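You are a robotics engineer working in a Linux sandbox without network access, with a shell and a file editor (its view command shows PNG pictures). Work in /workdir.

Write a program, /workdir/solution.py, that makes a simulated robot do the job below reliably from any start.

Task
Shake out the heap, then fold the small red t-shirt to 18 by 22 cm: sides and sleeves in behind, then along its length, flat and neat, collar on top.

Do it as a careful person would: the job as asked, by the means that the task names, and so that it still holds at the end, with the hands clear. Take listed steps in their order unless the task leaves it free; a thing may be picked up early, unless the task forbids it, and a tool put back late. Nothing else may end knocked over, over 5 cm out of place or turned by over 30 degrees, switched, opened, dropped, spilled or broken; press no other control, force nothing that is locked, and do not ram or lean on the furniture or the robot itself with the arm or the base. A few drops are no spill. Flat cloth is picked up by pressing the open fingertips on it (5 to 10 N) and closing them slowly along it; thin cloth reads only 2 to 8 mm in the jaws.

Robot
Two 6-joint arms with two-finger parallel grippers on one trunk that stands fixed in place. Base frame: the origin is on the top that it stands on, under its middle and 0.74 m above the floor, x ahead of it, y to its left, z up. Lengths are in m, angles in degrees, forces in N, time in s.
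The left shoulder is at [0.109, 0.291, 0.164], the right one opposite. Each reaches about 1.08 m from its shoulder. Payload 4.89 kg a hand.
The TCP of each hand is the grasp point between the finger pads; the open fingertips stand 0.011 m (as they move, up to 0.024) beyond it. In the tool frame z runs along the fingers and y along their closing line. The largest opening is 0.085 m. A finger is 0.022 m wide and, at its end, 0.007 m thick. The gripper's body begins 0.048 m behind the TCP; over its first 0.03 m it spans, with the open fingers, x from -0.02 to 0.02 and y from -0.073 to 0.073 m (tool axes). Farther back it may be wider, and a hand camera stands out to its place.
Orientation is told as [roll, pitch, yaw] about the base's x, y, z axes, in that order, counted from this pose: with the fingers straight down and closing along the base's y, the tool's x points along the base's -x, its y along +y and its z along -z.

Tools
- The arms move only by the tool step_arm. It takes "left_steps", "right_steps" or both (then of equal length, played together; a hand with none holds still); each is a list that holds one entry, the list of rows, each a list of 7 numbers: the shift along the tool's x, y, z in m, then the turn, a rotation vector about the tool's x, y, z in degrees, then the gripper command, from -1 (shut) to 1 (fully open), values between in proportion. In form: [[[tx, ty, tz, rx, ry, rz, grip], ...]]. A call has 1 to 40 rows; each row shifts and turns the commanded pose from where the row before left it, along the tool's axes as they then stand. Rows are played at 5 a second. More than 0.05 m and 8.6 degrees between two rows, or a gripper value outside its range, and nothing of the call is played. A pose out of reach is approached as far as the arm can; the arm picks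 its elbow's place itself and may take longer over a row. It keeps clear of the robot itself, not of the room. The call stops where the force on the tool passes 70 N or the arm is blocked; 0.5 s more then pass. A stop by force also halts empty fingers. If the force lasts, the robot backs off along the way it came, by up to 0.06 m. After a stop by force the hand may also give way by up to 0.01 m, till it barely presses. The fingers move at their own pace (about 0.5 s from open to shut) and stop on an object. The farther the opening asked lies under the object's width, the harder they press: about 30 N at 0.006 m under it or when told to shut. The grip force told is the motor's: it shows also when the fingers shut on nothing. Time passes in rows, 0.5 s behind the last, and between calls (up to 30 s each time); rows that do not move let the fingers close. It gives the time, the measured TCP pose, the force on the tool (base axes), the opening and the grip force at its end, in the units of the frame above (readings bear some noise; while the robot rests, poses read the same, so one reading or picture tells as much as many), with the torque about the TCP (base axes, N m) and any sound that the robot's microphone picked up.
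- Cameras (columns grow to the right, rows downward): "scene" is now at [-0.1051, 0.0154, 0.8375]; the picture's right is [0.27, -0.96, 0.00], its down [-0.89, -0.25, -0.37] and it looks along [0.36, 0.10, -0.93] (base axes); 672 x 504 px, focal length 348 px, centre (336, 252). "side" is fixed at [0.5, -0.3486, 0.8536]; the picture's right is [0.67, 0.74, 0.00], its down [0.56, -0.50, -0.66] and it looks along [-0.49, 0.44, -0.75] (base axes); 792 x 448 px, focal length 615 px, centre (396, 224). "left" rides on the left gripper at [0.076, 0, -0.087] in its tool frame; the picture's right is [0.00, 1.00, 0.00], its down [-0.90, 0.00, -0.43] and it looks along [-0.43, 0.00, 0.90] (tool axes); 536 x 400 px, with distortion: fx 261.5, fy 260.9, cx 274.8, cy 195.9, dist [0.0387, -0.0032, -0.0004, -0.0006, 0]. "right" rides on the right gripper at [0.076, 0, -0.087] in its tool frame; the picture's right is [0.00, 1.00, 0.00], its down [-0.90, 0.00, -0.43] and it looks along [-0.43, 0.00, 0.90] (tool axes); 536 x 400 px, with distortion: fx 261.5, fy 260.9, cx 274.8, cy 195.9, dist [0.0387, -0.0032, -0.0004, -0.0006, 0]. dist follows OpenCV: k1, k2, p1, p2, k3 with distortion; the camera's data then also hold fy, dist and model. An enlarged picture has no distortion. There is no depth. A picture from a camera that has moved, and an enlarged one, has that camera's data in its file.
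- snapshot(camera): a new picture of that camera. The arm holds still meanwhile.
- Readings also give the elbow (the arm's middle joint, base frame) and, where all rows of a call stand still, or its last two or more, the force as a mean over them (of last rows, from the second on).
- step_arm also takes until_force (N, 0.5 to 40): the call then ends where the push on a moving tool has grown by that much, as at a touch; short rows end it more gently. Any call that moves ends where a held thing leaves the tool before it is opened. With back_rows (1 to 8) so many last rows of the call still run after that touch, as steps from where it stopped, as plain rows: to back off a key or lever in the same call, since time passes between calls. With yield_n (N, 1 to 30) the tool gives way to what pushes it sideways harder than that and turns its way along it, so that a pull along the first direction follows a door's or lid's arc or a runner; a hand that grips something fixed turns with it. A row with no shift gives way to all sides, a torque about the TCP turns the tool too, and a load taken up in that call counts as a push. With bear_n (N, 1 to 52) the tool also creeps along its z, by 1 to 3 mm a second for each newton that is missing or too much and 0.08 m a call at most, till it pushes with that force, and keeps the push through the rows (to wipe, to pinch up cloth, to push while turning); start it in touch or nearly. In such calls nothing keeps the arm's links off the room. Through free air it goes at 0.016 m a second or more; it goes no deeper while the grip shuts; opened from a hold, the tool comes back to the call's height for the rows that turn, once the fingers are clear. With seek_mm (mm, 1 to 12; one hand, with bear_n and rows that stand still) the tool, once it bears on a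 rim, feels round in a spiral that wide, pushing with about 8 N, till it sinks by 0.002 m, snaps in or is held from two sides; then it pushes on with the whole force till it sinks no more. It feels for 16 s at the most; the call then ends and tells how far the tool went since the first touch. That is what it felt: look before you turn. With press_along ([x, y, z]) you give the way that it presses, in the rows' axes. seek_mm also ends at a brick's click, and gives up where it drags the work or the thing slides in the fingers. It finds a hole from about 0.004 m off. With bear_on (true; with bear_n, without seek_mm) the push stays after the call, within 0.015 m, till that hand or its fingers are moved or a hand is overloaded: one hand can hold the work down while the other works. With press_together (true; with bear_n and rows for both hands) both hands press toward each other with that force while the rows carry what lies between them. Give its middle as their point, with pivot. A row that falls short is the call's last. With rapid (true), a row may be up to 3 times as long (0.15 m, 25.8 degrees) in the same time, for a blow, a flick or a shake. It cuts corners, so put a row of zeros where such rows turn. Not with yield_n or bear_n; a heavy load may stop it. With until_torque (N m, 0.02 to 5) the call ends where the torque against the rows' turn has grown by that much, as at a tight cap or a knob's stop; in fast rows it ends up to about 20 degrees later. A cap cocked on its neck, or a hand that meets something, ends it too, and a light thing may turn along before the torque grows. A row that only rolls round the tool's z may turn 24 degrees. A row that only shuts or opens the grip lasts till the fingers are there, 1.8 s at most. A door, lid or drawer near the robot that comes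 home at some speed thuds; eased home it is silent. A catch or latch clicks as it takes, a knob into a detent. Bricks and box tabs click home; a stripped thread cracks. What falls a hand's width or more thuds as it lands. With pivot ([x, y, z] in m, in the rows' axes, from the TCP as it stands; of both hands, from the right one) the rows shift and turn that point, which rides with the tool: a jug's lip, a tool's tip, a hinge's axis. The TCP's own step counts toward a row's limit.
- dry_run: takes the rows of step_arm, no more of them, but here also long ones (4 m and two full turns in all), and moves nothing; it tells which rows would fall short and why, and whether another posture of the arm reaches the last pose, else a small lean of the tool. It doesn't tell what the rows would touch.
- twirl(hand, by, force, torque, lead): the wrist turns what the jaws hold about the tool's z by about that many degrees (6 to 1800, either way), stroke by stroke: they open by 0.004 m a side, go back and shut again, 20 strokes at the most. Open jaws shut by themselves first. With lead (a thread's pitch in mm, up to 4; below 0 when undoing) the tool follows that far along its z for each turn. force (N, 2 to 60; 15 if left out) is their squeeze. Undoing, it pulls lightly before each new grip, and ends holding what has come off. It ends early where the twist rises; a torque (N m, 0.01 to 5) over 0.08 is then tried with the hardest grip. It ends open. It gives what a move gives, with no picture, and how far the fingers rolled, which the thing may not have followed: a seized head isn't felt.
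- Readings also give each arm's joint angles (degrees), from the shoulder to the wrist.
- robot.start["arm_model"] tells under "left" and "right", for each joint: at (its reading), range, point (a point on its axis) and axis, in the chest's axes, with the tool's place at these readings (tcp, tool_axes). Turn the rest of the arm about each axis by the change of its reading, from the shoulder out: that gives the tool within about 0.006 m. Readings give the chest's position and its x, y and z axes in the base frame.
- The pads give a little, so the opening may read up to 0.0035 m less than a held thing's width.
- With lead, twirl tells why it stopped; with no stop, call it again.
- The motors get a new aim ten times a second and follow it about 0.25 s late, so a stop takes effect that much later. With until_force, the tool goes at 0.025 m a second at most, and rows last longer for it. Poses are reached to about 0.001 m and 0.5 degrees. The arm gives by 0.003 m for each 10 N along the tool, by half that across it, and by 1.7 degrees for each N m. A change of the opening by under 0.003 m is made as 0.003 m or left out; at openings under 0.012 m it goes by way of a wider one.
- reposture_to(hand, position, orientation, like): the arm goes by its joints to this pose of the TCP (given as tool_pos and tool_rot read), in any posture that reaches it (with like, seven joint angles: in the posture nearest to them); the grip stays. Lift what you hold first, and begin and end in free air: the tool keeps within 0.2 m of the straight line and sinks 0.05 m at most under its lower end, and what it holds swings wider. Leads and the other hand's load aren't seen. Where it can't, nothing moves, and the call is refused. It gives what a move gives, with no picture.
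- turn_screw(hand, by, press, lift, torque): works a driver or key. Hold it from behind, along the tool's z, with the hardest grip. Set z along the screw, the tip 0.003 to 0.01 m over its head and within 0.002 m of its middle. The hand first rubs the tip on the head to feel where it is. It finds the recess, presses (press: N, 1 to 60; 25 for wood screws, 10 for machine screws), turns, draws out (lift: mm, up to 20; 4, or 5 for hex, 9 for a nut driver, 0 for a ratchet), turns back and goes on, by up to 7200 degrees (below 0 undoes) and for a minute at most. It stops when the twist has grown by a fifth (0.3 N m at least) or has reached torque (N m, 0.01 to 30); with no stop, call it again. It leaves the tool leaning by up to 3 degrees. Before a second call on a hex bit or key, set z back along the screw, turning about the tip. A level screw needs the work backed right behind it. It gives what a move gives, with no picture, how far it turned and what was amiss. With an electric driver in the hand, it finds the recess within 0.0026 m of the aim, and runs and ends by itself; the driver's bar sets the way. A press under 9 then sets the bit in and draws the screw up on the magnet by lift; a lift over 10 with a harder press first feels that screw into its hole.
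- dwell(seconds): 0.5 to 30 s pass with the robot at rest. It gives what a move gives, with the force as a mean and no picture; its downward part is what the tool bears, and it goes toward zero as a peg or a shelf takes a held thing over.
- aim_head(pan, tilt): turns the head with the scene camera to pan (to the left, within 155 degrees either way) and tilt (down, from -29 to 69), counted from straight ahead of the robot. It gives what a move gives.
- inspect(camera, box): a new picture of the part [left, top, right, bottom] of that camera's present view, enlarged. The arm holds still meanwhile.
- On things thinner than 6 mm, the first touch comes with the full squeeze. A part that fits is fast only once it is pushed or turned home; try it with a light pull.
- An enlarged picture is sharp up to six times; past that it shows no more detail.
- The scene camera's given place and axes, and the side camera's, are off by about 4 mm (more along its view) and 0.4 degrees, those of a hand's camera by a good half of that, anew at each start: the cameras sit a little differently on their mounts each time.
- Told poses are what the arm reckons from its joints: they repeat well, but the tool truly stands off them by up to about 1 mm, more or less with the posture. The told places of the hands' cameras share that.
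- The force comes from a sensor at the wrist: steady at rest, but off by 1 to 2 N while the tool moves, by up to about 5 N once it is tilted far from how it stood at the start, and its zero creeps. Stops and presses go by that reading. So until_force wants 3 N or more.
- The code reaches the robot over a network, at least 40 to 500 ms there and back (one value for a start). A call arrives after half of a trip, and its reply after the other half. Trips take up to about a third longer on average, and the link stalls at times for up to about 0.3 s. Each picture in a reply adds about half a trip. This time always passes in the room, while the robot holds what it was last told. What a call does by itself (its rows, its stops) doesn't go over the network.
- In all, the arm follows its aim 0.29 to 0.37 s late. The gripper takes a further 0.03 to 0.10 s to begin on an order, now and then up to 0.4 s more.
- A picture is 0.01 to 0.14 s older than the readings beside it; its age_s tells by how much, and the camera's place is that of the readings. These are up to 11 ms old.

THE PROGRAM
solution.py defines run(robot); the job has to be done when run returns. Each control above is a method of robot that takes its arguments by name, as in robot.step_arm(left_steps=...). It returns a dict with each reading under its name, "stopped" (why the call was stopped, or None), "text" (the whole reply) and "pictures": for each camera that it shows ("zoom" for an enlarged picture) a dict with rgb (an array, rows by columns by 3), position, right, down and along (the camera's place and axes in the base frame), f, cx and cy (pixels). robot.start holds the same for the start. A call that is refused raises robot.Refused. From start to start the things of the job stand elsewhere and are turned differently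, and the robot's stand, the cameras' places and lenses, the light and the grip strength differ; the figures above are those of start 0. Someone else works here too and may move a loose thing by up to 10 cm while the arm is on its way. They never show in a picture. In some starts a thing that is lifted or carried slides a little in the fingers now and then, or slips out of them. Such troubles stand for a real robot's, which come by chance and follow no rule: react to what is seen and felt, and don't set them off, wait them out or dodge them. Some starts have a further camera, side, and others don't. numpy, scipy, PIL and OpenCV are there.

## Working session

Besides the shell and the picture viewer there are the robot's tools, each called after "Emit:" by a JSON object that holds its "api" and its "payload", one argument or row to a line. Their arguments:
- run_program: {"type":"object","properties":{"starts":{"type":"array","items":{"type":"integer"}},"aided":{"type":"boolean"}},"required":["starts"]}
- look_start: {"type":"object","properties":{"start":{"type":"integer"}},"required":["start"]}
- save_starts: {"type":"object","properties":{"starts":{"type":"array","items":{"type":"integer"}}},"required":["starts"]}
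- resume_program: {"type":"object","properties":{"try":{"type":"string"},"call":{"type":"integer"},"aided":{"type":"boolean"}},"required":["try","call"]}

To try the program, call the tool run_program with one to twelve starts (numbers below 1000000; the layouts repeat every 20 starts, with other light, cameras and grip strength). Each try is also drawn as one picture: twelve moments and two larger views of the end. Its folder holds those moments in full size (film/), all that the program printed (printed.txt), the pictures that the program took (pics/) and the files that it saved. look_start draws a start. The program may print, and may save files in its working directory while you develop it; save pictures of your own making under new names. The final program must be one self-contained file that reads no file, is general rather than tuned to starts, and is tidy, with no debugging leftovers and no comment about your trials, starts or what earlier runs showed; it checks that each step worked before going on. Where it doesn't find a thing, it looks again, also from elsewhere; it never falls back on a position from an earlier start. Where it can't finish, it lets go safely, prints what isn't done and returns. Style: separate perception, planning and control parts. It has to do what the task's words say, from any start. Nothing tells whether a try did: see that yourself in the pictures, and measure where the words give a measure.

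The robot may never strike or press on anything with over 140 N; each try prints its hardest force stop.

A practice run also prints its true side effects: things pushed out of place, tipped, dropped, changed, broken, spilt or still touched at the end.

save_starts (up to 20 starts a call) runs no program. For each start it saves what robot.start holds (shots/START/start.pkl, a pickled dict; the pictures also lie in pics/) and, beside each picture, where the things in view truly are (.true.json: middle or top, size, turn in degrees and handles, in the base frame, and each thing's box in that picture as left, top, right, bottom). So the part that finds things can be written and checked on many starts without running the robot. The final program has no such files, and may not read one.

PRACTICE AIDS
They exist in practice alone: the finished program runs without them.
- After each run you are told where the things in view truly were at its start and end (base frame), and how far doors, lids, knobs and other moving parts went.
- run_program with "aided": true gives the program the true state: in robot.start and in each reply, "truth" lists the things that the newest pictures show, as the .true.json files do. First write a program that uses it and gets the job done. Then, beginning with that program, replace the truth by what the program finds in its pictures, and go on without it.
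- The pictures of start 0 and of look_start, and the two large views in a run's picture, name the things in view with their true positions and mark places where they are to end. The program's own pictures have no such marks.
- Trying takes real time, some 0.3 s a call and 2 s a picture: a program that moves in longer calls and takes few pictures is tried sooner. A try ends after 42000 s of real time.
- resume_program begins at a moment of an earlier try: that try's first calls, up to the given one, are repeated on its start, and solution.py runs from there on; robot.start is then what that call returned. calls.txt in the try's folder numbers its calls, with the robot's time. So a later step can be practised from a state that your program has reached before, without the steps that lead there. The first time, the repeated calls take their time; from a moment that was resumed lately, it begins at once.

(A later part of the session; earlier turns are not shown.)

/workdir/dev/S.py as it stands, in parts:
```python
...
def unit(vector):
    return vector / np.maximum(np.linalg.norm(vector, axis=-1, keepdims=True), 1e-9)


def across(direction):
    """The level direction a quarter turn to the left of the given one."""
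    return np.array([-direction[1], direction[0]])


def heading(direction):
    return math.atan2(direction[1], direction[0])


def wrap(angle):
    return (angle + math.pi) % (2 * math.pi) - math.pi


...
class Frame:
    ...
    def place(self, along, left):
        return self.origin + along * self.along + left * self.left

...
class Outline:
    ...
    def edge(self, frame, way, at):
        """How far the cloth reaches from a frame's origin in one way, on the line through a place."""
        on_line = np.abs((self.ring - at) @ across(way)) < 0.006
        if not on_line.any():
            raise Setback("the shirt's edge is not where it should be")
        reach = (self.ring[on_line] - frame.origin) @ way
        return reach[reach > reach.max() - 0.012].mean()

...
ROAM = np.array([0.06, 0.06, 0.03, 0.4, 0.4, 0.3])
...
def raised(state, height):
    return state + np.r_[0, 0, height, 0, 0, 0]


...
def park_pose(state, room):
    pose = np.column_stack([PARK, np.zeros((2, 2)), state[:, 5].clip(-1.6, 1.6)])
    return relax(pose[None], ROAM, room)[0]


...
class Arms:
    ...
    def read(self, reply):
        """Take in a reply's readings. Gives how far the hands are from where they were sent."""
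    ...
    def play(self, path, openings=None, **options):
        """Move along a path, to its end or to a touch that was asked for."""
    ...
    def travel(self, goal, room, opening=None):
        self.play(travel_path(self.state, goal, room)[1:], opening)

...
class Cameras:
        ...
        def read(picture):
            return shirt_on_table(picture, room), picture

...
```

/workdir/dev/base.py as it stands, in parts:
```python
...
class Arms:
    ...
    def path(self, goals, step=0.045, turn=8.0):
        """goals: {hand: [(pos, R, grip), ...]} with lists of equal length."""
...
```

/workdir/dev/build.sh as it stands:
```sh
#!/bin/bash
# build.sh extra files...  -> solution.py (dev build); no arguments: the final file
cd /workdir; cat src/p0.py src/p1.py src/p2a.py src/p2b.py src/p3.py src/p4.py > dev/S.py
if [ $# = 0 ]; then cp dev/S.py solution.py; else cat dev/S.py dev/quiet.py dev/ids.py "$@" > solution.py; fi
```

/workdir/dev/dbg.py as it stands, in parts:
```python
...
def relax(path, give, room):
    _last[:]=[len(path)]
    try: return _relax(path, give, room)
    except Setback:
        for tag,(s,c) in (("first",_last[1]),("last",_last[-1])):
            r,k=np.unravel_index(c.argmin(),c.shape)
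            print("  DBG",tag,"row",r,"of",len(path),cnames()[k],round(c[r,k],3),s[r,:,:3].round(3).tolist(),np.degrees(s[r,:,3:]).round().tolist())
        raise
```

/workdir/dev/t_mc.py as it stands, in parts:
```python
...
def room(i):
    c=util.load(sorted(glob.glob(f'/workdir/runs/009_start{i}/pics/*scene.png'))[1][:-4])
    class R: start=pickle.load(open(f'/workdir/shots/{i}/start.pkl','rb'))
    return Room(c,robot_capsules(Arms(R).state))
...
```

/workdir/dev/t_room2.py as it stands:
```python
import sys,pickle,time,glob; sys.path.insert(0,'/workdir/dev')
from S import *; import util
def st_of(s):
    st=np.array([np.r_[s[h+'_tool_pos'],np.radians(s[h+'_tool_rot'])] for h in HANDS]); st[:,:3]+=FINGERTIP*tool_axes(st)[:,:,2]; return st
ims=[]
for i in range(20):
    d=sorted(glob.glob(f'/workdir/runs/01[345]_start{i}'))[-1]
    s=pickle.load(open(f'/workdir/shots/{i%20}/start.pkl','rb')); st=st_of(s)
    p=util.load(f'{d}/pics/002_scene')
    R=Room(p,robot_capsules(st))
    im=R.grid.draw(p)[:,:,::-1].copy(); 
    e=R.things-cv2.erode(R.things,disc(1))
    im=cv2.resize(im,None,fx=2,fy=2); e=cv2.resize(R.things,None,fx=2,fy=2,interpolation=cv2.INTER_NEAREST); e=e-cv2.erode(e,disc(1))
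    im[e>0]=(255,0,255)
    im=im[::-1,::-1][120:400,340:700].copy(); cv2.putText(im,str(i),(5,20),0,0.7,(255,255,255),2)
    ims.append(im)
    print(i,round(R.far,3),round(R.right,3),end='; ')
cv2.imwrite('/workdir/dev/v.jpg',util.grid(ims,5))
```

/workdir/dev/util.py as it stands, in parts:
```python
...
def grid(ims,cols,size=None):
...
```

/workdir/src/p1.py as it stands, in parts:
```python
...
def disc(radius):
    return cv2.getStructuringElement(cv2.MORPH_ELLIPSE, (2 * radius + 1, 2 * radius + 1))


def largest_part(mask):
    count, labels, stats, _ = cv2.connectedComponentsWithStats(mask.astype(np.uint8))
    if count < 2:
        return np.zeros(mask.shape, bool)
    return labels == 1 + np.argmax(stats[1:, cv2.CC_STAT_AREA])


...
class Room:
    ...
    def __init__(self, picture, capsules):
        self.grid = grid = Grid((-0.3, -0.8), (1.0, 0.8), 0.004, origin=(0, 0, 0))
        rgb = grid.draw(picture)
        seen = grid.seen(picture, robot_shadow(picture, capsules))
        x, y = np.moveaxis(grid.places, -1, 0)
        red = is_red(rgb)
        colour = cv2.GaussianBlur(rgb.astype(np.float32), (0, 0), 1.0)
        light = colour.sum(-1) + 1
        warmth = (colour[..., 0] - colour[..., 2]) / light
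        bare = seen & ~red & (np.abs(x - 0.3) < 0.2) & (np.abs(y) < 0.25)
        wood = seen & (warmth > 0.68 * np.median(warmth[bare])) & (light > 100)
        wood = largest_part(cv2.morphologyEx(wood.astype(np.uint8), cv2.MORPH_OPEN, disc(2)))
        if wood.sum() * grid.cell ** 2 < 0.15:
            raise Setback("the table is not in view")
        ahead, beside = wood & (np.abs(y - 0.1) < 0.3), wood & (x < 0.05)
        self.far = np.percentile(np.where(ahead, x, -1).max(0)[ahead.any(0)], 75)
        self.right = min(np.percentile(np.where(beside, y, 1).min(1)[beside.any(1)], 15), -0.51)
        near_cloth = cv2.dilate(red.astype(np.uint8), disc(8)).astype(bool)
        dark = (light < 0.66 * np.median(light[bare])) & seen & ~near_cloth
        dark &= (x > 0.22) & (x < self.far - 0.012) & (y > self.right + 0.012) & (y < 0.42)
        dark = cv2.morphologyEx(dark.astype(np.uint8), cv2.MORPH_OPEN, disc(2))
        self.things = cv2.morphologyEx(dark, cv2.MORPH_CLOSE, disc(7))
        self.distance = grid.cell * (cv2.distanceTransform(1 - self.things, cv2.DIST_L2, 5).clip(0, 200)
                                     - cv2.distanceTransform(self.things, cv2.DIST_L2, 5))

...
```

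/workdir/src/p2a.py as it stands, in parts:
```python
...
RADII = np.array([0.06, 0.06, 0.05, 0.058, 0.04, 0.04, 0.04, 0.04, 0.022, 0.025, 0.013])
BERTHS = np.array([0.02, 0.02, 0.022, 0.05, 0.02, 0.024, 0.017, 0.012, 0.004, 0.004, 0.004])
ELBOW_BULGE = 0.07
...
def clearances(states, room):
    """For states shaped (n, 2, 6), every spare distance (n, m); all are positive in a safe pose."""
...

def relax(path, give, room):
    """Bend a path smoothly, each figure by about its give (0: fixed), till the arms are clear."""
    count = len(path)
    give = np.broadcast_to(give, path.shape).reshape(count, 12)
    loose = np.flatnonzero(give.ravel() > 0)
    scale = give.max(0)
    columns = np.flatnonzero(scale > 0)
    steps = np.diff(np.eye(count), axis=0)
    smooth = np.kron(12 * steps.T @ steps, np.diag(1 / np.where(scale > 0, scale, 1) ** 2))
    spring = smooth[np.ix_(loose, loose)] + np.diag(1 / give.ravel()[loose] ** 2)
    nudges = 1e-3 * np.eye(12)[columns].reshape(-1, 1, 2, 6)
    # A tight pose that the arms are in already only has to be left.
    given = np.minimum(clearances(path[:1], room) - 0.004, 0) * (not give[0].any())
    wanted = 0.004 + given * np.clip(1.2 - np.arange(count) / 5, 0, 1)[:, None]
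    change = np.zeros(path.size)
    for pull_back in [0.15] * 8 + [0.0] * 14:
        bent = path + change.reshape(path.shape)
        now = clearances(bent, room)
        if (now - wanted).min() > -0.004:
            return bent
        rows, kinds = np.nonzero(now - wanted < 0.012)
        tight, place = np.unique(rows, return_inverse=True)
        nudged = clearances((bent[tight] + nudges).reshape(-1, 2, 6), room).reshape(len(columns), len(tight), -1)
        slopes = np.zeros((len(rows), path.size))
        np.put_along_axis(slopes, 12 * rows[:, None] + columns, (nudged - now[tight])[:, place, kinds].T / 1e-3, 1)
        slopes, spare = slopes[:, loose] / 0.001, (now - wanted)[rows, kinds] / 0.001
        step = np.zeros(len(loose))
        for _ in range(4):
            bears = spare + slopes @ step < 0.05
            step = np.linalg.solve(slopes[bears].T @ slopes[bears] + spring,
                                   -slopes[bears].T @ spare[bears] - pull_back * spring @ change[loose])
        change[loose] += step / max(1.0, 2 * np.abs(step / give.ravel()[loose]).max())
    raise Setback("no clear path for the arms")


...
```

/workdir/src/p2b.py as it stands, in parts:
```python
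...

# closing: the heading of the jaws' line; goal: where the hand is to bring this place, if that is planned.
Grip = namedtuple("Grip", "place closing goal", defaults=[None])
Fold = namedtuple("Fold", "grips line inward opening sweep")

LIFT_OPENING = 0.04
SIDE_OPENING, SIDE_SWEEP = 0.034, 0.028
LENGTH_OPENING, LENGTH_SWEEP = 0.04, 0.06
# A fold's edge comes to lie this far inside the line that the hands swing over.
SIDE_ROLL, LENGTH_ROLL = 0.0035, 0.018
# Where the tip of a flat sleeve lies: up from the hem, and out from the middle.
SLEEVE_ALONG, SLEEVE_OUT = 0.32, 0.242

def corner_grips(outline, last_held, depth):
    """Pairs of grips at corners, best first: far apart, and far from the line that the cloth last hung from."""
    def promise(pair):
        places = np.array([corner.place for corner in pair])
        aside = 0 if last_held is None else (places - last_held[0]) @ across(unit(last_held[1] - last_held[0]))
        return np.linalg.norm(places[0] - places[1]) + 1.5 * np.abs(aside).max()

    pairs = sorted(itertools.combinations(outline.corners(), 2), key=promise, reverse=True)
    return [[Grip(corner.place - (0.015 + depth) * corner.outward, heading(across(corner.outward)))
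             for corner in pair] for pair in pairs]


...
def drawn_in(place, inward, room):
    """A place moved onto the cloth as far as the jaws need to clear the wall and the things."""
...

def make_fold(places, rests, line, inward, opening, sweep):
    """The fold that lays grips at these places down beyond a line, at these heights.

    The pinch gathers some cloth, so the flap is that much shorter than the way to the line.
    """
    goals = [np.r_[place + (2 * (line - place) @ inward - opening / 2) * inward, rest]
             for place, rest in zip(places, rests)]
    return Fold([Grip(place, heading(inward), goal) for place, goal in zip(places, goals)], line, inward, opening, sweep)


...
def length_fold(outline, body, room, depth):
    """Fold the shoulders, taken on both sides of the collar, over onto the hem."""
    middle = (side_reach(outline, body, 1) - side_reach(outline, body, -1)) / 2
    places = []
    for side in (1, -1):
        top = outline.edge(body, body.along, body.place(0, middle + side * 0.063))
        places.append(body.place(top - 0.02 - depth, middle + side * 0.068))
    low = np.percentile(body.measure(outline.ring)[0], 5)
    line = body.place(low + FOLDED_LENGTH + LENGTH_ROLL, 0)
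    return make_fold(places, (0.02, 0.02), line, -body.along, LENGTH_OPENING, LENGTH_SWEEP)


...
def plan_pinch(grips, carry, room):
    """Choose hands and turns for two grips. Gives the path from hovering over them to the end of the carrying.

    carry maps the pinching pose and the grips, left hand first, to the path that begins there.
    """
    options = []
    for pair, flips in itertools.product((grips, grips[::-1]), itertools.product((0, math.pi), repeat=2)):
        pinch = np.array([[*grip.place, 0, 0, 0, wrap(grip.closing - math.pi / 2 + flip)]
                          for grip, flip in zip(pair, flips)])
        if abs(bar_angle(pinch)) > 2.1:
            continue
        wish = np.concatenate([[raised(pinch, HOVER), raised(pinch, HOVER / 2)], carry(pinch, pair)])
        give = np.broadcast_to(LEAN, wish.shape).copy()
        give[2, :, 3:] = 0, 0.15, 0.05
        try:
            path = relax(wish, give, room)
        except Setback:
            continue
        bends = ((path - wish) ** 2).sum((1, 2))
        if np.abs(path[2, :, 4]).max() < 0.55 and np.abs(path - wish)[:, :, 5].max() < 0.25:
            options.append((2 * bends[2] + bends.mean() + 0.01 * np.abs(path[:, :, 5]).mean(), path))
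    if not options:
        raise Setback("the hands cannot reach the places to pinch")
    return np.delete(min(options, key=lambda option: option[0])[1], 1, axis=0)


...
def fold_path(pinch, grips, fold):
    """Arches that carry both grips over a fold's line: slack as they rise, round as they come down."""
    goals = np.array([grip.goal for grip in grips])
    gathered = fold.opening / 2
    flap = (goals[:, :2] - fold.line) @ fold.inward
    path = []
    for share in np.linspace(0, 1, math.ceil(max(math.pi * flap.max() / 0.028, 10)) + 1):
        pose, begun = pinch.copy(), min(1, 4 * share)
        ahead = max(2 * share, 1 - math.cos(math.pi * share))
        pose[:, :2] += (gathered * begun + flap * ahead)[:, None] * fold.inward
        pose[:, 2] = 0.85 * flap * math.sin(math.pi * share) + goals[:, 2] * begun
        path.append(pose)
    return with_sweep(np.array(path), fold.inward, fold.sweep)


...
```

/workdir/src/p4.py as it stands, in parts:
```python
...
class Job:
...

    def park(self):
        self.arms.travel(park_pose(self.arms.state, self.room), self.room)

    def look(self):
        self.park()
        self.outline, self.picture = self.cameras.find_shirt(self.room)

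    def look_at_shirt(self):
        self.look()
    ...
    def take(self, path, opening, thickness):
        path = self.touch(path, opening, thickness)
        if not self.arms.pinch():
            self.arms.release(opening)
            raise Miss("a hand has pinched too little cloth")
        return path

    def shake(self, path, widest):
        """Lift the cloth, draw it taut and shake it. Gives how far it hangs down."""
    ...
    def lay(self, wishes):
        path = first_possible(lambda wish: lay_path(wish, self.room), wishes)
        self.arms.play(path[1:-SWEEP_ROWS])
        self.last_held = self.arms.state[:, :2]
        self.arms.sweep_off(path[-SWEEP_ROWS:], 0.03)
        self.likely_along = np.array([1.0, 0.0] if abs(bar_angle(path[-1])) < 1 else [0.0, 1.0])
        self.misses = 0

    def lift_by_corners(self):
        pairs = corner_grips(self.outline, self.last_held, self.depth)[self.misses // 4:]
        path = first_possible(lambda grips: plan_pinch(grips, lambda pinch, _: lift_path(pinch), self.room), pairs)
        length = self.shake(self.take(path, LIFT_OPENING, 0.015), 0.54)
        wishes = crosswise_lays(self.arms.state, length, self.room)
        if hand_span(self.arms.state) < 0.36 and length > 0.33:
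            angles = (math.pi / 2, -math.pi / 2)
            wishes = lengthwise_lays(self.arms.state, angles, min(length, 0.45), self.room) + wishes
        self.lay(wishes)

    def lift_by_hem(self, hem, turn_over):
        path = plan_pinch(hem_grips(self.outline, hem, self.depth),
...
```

View /workdir/dev/v.jpg

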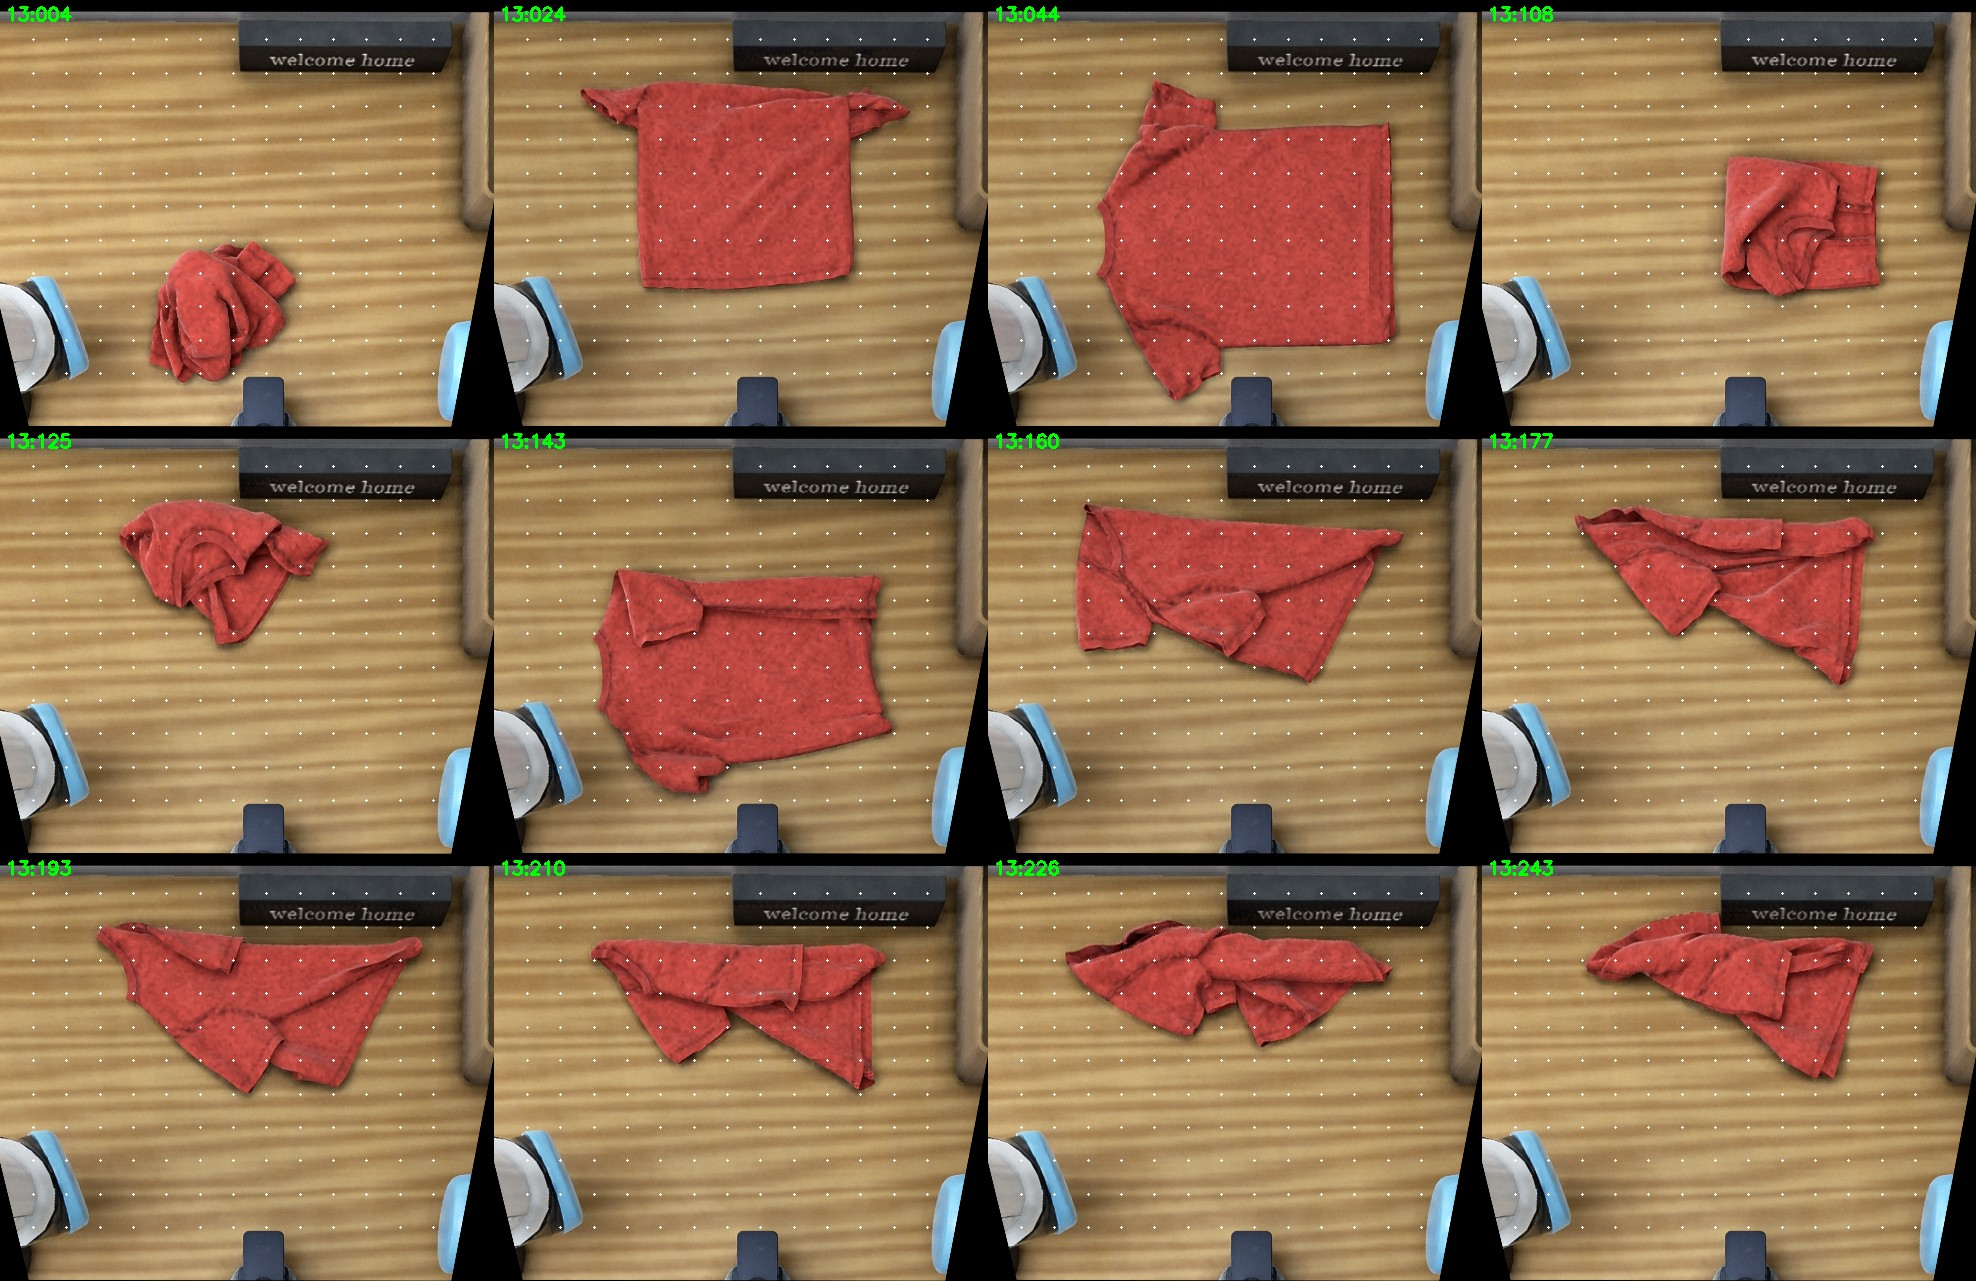

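```bash
cd /workdir; which gcc cc g++ clang tcc; python3 -c "import numba" ; cp -r src src_old_015; python3 - <<'E'
import re
def sub(f,a,b):
    s=open(f).read(); assert s.count(a)==1,(f,a,s.count(a)); open(f,'w').write(s.replace(a,b))
sub('src/p1.py','''        near_cloth = cv2.dilate(red.astype(np.uint8), disc(8)).astype(bool)
''','''        near_cloth = cv2.dilate(largest_part(red).astype(np.uint8), disc(8)).astype(bool)
''')
sub('src/p1.py','''        self.things = cv2.morphologyEx(dark, cv2.MORPH_CLOSE, disc(7))
''','''        _, labels, stats, _ = cv2.connectedComponentsWithStats(cv2.morphologyEx(dark, cv2.MORPH_CLOSE, disc(7)))
        large = (labels > 0) & (stats[labels, cv2.CC_STAT_AREA] * grid.cell ** 2 > 0.001)
        # A thing's lit parts look like the table, so all that lies behind a dark part counts as taken.
        self.things = np.maximum.accumulate(large, axis=0).astype(np.uint8)
''')
sub('src/p2a.py','BERTHS = np.array([0.02, 0.02, 0.022, 0.05,','BERTHS = np.array([0.02, 0.034, 0.024, 0.055,')
sub('src/p2a.py','def relax(path, give, room):','def relax(path, give, room, spare=0.004):')
s=open('src/p2a.py').read()
s=s.replace('given = np.minimum(clearances(path[:1], room) - 0.004, 0)','given = np.minimum(clearances(path[:1], room) - spare, 0)').replace('wanted = 0.004 + given','wanted = spare + given')
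s=s.replace('slopes, spare = slopes[:, loose]','slopes, gaps = slopes[:, loose]').replace('bears = spare + slopes','bears = gaps + slopes').replace('@ spare[bears]','@ gaps[bears]')
open('src/p2a.py','w').write(s)
sub('src/p4.py','''    def park(self):
        self.arms.travel(park_pose(self.arms.state, self.room), self.room)
''','''    def park(self):
        """Take the hands out of the view; if they are stuck, first give the arms more room."""
        try:
            self.arms.travel(park_pose(self.arms.state, self.room), self.room)
        except Setback:
            self.arms.play(relax(raised(self.arms.state, 0.03)[None], ROAM, self.room, spare=0.025))
            self.arms.travel(park_pose(self.arms.state, self.room), self.room)
''')
E
sed -i 's/def relax(path, give, room):/def relax(path, give, room, **k):/; s/return _relax(path, give, room)/return _relax(path, give, room, **k)/' dev/dbg.py
dev/build.sh; python3 dev/t_room2.py; cat dev/t_mc.py
```

```text
0 0.632 -0.532; 1 0.672 -0.528; 2 0.672 -0.524; 3 0.68 -0.524; 4 0.668 -0.536; 5 0.664 -0.532; 6 0.62 -0.532; 7 0.676 -0.536; 8 0.624 -0.536; 9 0.668 -0.532; 10 0.732 -0.51; 11 0.66 -0.524; 12 0.68 -0.524; 13 0.628 -0.528; 14 0.636 -0.58; 15 0.684 -0.527; 16 0.684 -0.532; 17 0.668 -0.536; 18 0.664 -0.52; 19 0.624 -0.58; import sys,time; sys.path.insert(0,'/workdir/dev')
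exec(open('/workdir/dev/S.py').read())
import pickle,glob,util,collections
from multiprocessing import Pool
DBG=len(sys.argv)>3
if DBG: exec(open('/workdir/dev/dbg.py').read())
def room(i):
    c=util.load(sorted(glob.glob(f'/workdir/runs/009_start{i}/pics/*scene.png'))[1][:-4])
    class R: start=pickle.load(open(f'/workdir/shots/{i}/start.pkl','rb'))
    return Room(c,robot_capsules(Arms(R).state))
RO={i:room(i) for i in (0,6,2,10)}
PK=np.column_stack([PARK,np.zeros((2,3))])
def one(a):
    kind,seed=a; g=np.random.default_rng(seed); i=(0,6,2,10)[seed%4]; R=RO[i]; U=g.uniform
    x=min(R.far-0.32,0.36)+U(-0.02,0.02); th=U(-0.08,0.08)
    body=Frame(np.array([x,LAY_END+U(-0.04,0.0)]),np.array([-math.sin(th),math.cos(th)]))
    body=Frame(body.origin-0.2*body.along+[0,0.2],body.along); stage='plan'; t=time.process_time()
    pk=PK.copy(); pk[:,5]=g.choice([-1.57,0,1.57],2); pk=park_pose(pk,R)
    try:
        if kind[0]=='H':
            if kind=='HB': th=U(-0.15,0.15); body=Frame(np.array([min(R.far-0.14,0.53)-U(0.22,0.29),U(0,0.07)]),np.array([math.cos(th),math.sin(th)]))
            turn=kind!='Hs'
            grips=[Grip(body.place(0.014,s*0.142),heading(body.along)) for s in (1,-1)]
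            p=plan_pinch(grips,lambda p,_: hem_carry(p,body,turn,R),R); stage='lay'
            top=p[np.argmax(p[:,0,2])]; st=shake_path(stretch_path(top,U(0.29,0.335))[-1])[-1]
            if clearances(shake_path(st),R).min()<-0.004: stage='shake'; raise Setback()
            for cut,w in enumerate(lengthwise_lays(st,[hem_lay_angle(p[1],body,turn)],SHIRT_LENGTH,R)):
                try: q=lay_path(w,R); break
                except Setback: q=None
            if q is None: raise Setback()
            info=(np.degrees(np.abs(p[1,:,3:5]).max()),np.degrees(np.abs(q-w)[:-5,:,3:5].max()),np.degrees(np.abs(q-w)[-6,:,3:].max()),1000*np.abs(q-w)[:-5,:,:2].max(),cut,np.degrees(bar_angle(q[-6])))
        else:
            if kind[0]=='S':
                s=1 if kind=='Sn' else -1; out=s*body.left
                grips=[Grip(drawn_in(body.place(a,s*l),-out,R),heading(out),0.012) for a,l in ((U(0.29,0.34),U(0.19,0.235)),(0.016,0.144))]
                f=Fold(grips,body.place(0,s*0.093),-out,SIDE_OPENING,SIDE_SWEEP)
            else:
                L=U(0.40,0.42); f=Fold([Grip(body.place(L,s*0.068),heading(body.along),0.02) for s in (1,-1)],body.place(0.232,0),-body.along,LENGTH_OPENING,LENGTH_SWEEP)
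            q=p=plan_fold(f,R)
            info=(np.degrees(np.abs(p[1,:,3:5]).max()),np.degrees(np.abs(p[:,:,3:5]).max()),np.degrees(np.abs(p[-6,:,3:5]).max()),0,0,np.degrees(bar_angle(p[1])))
        sh=np.r_[U(-.01,.01,2),0,0,0,0]
        stage='come'; travel_path(pk,p[0],R); stage='go'; e=q[-1]+sh*(kind[0]!='H'); travel_path(e,park_pose(e,R),R)
        return 'ok',i,seed,(*info,time.process_time()-t)
    except Setback: return stage,i,seed,None
if __name__=='__main__':
  if DBG: print(one((sys.argv[1],int(sys.argv[2])))); sys.exit()
  with Pool(2) as P:
    for kind in sys.argv[1].split(','):
        r=P.map(one,[(kind,s) for s in range(int(sys.argv[2]))]); I=np.array([x[3] for x in r if x[3]])
        print(kind,dict(collections.Counter(x[0] for x in r)),[x[:3] for x in r if x[0]!='ok'][:10]); np.set_printoptions(suppress=True)
        print('    pinch lean, lean, end lean, dev, cut, bar, cpu: mean',I.mean(0).round(1),'max',I.max(0).round(1),flush=True)which: no gcc in (/usr/local/sbin:/usr/local/bin:/usr/sbin:/usr/bin:/sbin:/bin)
which: no cc in (/usr/local/sbin:/usr/local/bin:/usr/sbin:/usr/bin:/sbin:/bin)
which: no g++ in (/usr/local/sbin:/usr/local/bin:/usr/sbin:/usr/bin:/sbin:/bin)
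which: no clang in (/usr/local/sbin:/usr/local/bin:/usr/sbin:/usr/bin:/sbin:/bin)
which: no tcc in (/usr/local/sbin:/usr/local/bin:/usr/sbin:/usr/bin:/sbin:/bin)
Traceback (most recent call last):
  File "<string>", line 1, in <module>
    import numba
ModuleNotFoundError: No module named 'numba'
```

View /workdir/dev/v.jpg

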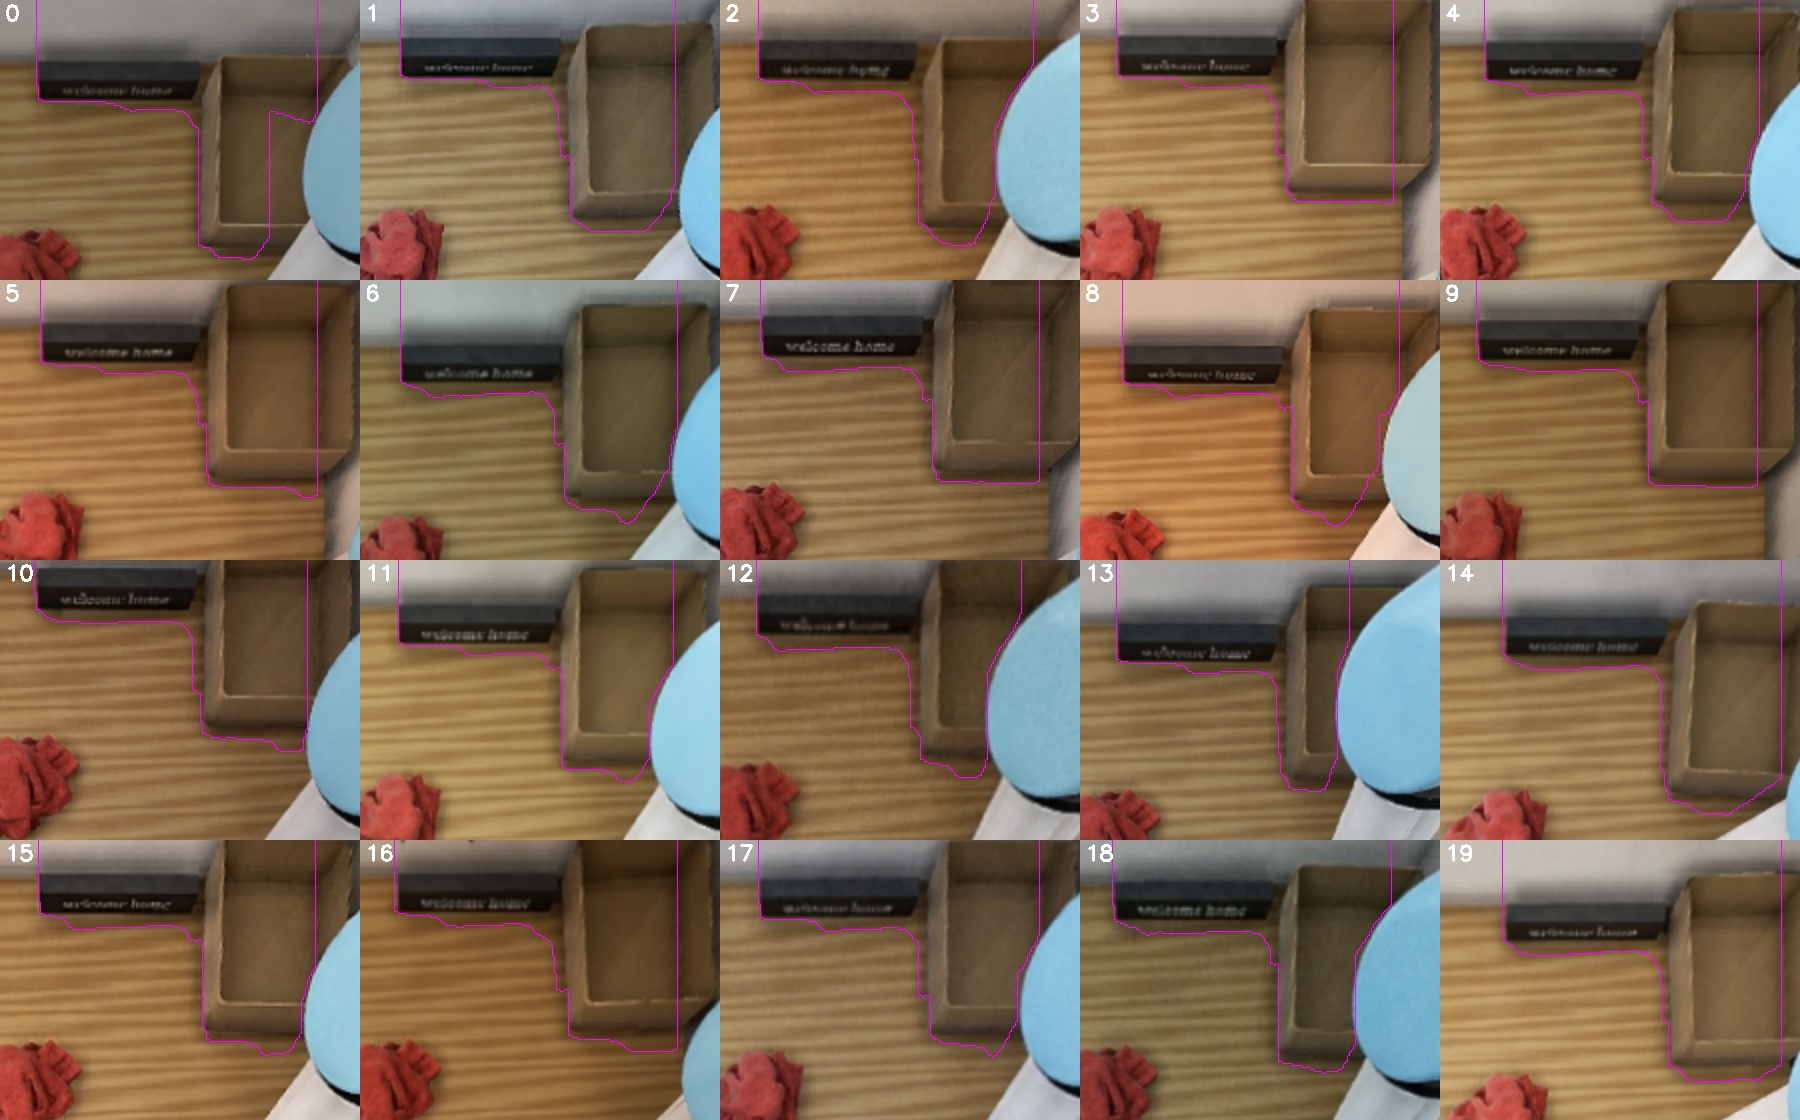

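```bash
cd /workdir; python3 - <<'E'
def sub(f,a,b):
    s=open(f).read(); assert s.count(a)==1,(f,a,s.count(a)); open(f,'w').write(s.replace(a,b))
f='src/p2b.py'
sub(f,'''# closing: the heading of the jaws' line; goal: where the hand is to bring this place, if that is planned.
Grip = namedtuple("Grip", "place closing goal", defaults=[None])
''','''# closing: the heading of the jaws' line; goal: where the hand is to bring this place, if that is planned;
# tilt: how the jaws' line rises along its heading.
Grip = namedtuple("Grip", "place closing goal tilt", defaults=[None, 0.0])
''')
sub(f,'''LENGTH_OPENING, LENGTH_SWEEP = 0.04, 0.06
''','''LENGTH_OPENING, LENGTH_SWEEP = 0.04, 0.06
# At the thick shoulders the jaws are tilted, so that the outer finger reaches the table and stops the edge.
SHOULDER_INSET, SHOULDER_TILT, SHOULDER_REST = 0.014, 0.12, 0.02
''')
sub(f,'SIDE_ROLL, LENGTH_ROLL = 0.0035, 0.018','SIDE_ROLL, LENGTH_ROLL = 0.0035, 0.016')
sub(f,'''def corner_grips(outline, last_held, depth):
    """Pairs of grips at corners, best first: far apart, and far from the line that the cloth last hung from."""
    def promise(pair):
        places = np.array([corner.place for corner in pair])
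        aside = 0 if last_held is None else (places - last_held[0]) @ across(unit(last_held[1] - last_held[0]))
        return np.linalg.norm(places[0] - places[1]) + 1.5 * np.abs(aside).max()
''','''def hung_by(places, last_held):
    """How far places lie from the line that the cloth last hung from."""
    if last_held is None:
        return np.zeros(len(places))
    return np.abs((places - last_held[0]) @ across(unit(last_held[1] - last_held[0])))


def corner_grips(outline, last_held, depth):
    """Pairs of grips at corners, best first.

    What hung low is one of the shirt's true ends. So a good pair is far apart, takes in such a corner,
    and leaves out the first of the places last held, which has been in use for longer.
    """
    def promise(pair):
        places = np.array([corner.place for corner in pair])
        stale = last_held is not None and np.linalg.norm(places - last_held[0], axis=1).min() < 0.07
        return np.linalg.norm(places[0] - places[1]) + 1.5 * hung_by(places, last_held).max() - 0.3 * stale
''')
sub(f,'def make_fold(places, rests, line, inward, opening, sweep):','def make_fold(places, rests, line, inward, opening, sweep, tilt=0.0):')
sub(f,'''    return Fold([Grip(place, heading(inward), goal) for place, goal in zip(places, goals)], line, inward, opening, sweep)
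''','''    grips = [Grip(place, heading(inward), goal, tilt) for place, goal in zip(places, goals)]
    return Fold(grips, line, inward, opening, sweep)
''')
sub(f,'top - 0.02 - depth,','top - SHOULDER_INSET - depth / 2,')
sub(f,'make_fold(places, (0.02, 0.02), line, -body.along, LENGTH_OPENING, LENGTH_SWEEP)','make_fold(places, [SHOULDER_REST] * 2, line, -body.along, LENGTH_OPENING, LENGTH_SWEEP, SHOULDER_TILT)')
sub(f,'''        pinch = np.array([[*grip.place, 0, 0, 0, wrap(grip.closing - math.pi / 2 + flip)]
''','''        pinch = np.array([[*grip.place, 0, grip.tilt * math.cos(flip), 0, wrap(grip.closing - math.pi / 2 + flip)]
''')
sub(f,'''goals[:, 2] * begun
''','''goals[:, 2] * begun
        pose[:, 3] *= 1 - share
''')
f='src/p4.py'
sub(f,'''        length = self.shake(self.take(path, LIFT_OPENING, 0.015), 0.54)
''','''        older_first = np.argsort(hung_by(path[1, :, :2], self.last_held))
        length = self.shake(self.take(path, LIFT_OPENING, 0.015), 0.54)
''')
sub(f,'''        self.lay(wishes)
''','''        self.lay(wishes)
        self.last_held = self.last_held[older_first]
''')
E
python3 - <<'E'
import re
s=open('/workdir/dev/t_mc.py').read()
s=s.replace('''                grips=[Grip(drawn_in(body.place(a,s*l),-out,R),heading(out),0.012) for a,l in ((U(0.29,0.34),U(0.19,0.235)),(0.016,0.144))]
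                f=Fold(grips,body.place(0,s*0.093),-out,SIDE_OPENING,SIDE_SWEEP)''','''                f=make_fold([drawn_in(body.place(a,s*l),-out,R) for a,l in ((U(0.29,0.34),U(0.19,0.235)),(0.016,0.144))],(0.012,0.011),body.place(0,s*0.093),-out,SIDE_OPENING,SIDE_SWEEP)''')
s=s.replace('''f=Fold([Grip(body.place(L,s*0.068),heading(body.along),0.02) for s in (1,-1)],body.place(0.232,0),-body.along,LENGTH_OPENING,LENGTH_SWEEP)''','''f=make_fold([body.place(L,s*0.068) for s in (1,-1)],(0.02,0.02),body.place(0.236,0),-body.along,LENGTH_OPENING,LENGTH_SWEEP,SHOULDER_TILT)''')
open('/workdir/dev/t_mc.py','w').write(s)
E
cd /workdir; dev/build.sh; time OMP_NUM_THREADS=1 python3 dev/t_mc.py HB,Hf,Hs,Sn,Sf,L 60
```

```text
HB {'ok': 60} []
    pinch lean, lean, end lean, dev, cut, bar, cpu: mean [  1.4  16.2   9.3   0.1   0.  -90.    0.4] max [  6.3  16.6  12.2   0.3   0.  -90.    0.5]
Hf {'ok': 60} []
    pinch lean, lean, end lean, dev, cut, bar, cpu: mean [10.9 30.8  6.8  0.2  0.   6.   1.5] max [18.3 35.2 11.6  0.5  0.  90.   1.7]
Hs {'ok': 60} []
    pinch lean, lean, end lean, dev, cut, bar, cpu: mean [ 0.9 28.3  2.2  0.1  0.  90.   1. ] max [10.2 30.6  4.4  0.2  0.  90.   1.3]
Sn {'ok': 60} []
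    pinch lean, lean, end lean, dev, cut, bar, cpu: mean [ 8.7 20.2  0.8  0.   0.  13.2  0.1] max [14.  26.6  2.7  0.   0.  20.9  0.2]
Sf {'ok': 60} []
    pinch lean, lean, end lean, dev, cut, bar, cpu: mean [  0.    0.    0.    0.    0.  -12.9   0. ] max [ 0.   0.   0.   0.   0.  -5.9  0. ]
L {'ok': 60} []
    pinch lean, lean, end lean, dev, cut, bar, cpu: mean [13.6 14.6  7.   0.   0.  42.2  0.6] max [30.1 30.1 15.8  0.   0.  94.5  0.7]
real	1m53.092s
user	3m31.788s
sys	0m0.134s
```

Emit:
{"api": "save_starts", "payload": {
  "starts": [20,21,22,23,24,25,26,27,28,29,30,31,32,33,34,35,36,37,38,39]
}}

```text
shots/20: start.pkl, pics/000_scene.true.json, pics/000_right.true.json, pics/000_left.true.json, pics/000_side.true.json
shots/21: start.pkl, pics/000_scene.true.json, pics/000_right.true.json, pics/000_left.true.json, pics/000_side.true.json
shots/22: start.pkl, pics/000_scene.true.json, pics/000_right.true.json, pics/000_left.true.json, pics/000_side.true.json
shots/23: start.pkl, pics/000_scene.true.json, pics/000_right.true.json, pics/000_left.true.json, pics/000_side.true.json
shots/24: start.pkl, pics/000_scene.true.json, pics/000_right.true.json, pics/000_left.true.json, pics/000_side.true.json
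shots/25: start.pkl, pics/000_scene.true.json, pics/000_right.true.json, pics/000_left.true.json, pics/000_side.true.json
shots/26: start.pkl, pics/000_scene.true.json, pics/000_right.true.json, pics/000_left.true.json, pics/000_side.true.json
shots/27: start.pkl, pics/000_scene.true.json, pics/000_right.true.json, pics/000_left.true.json, pics/000_side.true.json
shots/28: start.pkl, pics/000_scene.true.json, pics/000_right.true.json, pics/000_left.true.json, pics/000_side.true.json
shots/29: start.pkl, pics/000_scene.true.json, pics/000_right.true.json, pics/000_left.true.json, pics/000_side.true.json
shots/30: start.pkl, pics/000_scene.true.json, pics/000_right.true.json, pics/000_left.true.json, pics/000_side.true.json
shots/31: start.pkl, pics/000_scene.true.json, pics/000_right.true.json, pics/000_left.true.json, pics/000_side.true.json
shots/32: start.pkl, pics/000_scene.true.json, pics/000_right.true.json, pics/000_left.true.json, pics/000_side.true.json
shots/33: start.pkl, pics/000_scene.true.json, pics/000_right.true.json, pics/000_left.true.json, pics/000_side.true.json
shots/34: start.pkl, pics/000_scene.true.json, pics/000_right.true.json, pics/000_left.true.json, pics/000_side.true.json
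shots/35: start.pkl, pics/000_scene.true.json, pics/000_right.true.json, pics/000_left.true.json, pics/000_side.true.json
shots/36: start.pkl, pics/000_scene.true.json, pics/000_right.true.json, pics/000_left.true.json, pics/000_side.true.json
shots/37: start.pkl, pics/000_scene.true.json, pics/000_right.true.json, pics/000_left.true.json, pics/000_side.true.json
shots/38: start.pkl, pics/000_scene.true.json, pics/000_right.true.json, pics/000_left.true.json, pics/000_side.true.json
shots/39: start.pkl, pics/000_scene.true.json, pics/000_right.true.json, pics/000_left.true.json, pics/000_side.true.json
```

Emit:
{"api": "save_starts", "payload": {
  "starts": [40,41,42,43,44,45,46,47,48,49,50,51,52,53,54,55,56,57,58,59]
}}

```text
shots/40: start.pkl, pics/000_scene.true.json, pics/000_right.true.json, pics/000_left.true.json, pics/000_side.true.json
shots/41: start.pkl, pics/000_scene.true.json, pics/000_right.true.json, pics/000_left.true.json, pics/000_side.true.json
shots/42: start.pkl, pics/000_scene.true.json, pics/000_right.true.json, pics/000_left.true.json, pics/000_side.true.json
shots/43: start.pkl, pics/000_scene.true.json, pics/000_right.true.json, pics/000_left.true.json, pics/000_side.true.json
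shots/44: start.pkl, pics/000_scene.true.json, pics/000_right.true.json, pics/000_left.true.json, pics/000_side.true.json
shots/45: start.pkl, pics/000_scene.true.json, pics/000_right.true.json, pics/000_left.true.json, pics/000_side.true.json
shots/46: start.pkl, pics/000_scene.true.json, pics/000_right.true.json, pics/000_left.true.json, pics/000_side.true.json
shots/47: start.pkl, pics/000_scene.true.json, pics/000_right.true.json, pics/000_left.true.json, pics/000_side.true.json
shots/48: start.pkl, pics/000_scene.true.json, pics/000_right.true.json, pics/000_left.true.json, pics/000_side.true.json
shots/49: start.pkl, pics/000_scene.true.json, pics/000_right.true.json, pics/000_left.true.json, pics/000_side.true.json
shots/50: start.pkl, pics/000_scene.true.json, pics/000_right.true.json, pics/000_left.true.json, pics/000_side.true.json
shots/51: start.pkl, pics/000_scene.true.json, pics/000_right.true.json, pics/000_left.true.json, pics/000_side.true.json
shots/52: start.pkl, pics/000_scene.true.json, pics/000_right.true.json, pics/000_left.true.json, pics/000_side.true.json
shots/53: start.pkl, pics/000_scene.true.json, pics/000_right.true.json, pics/000_left.true.json, pics/000_side.true.json
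shots/54: start.pkl, pics/000_scene.true.json, pics/000_right.true.json, pics/000_left.true.json, pics/000_side.true.json
shots/55: start.pkl, pics/000_scene.true.json, pics/000_right.true.json, pics/000_left.true.json, pics/000_side.true.json
shots/56: start.pkl, pics/000_scene.true.json, pics/000_right.true.json, pics/000_left.true.json, pics/000_side.true.json
shots/57: start.pkl, pics/000_scene.true.json, pics/000_right.true.json, pics/000_left.true.json, pics/000_side.true.json
shots/58: start.pkl, pics/000_scene.true.json, pics/000_right.true.json, pics/000_left.true.json, pics/000_side.true.json
shots/59: start.pkl, pics/000_scene.true.json, pics/000_right.true.json, pics/000_left.true.json, pics/000_side.true.json
```

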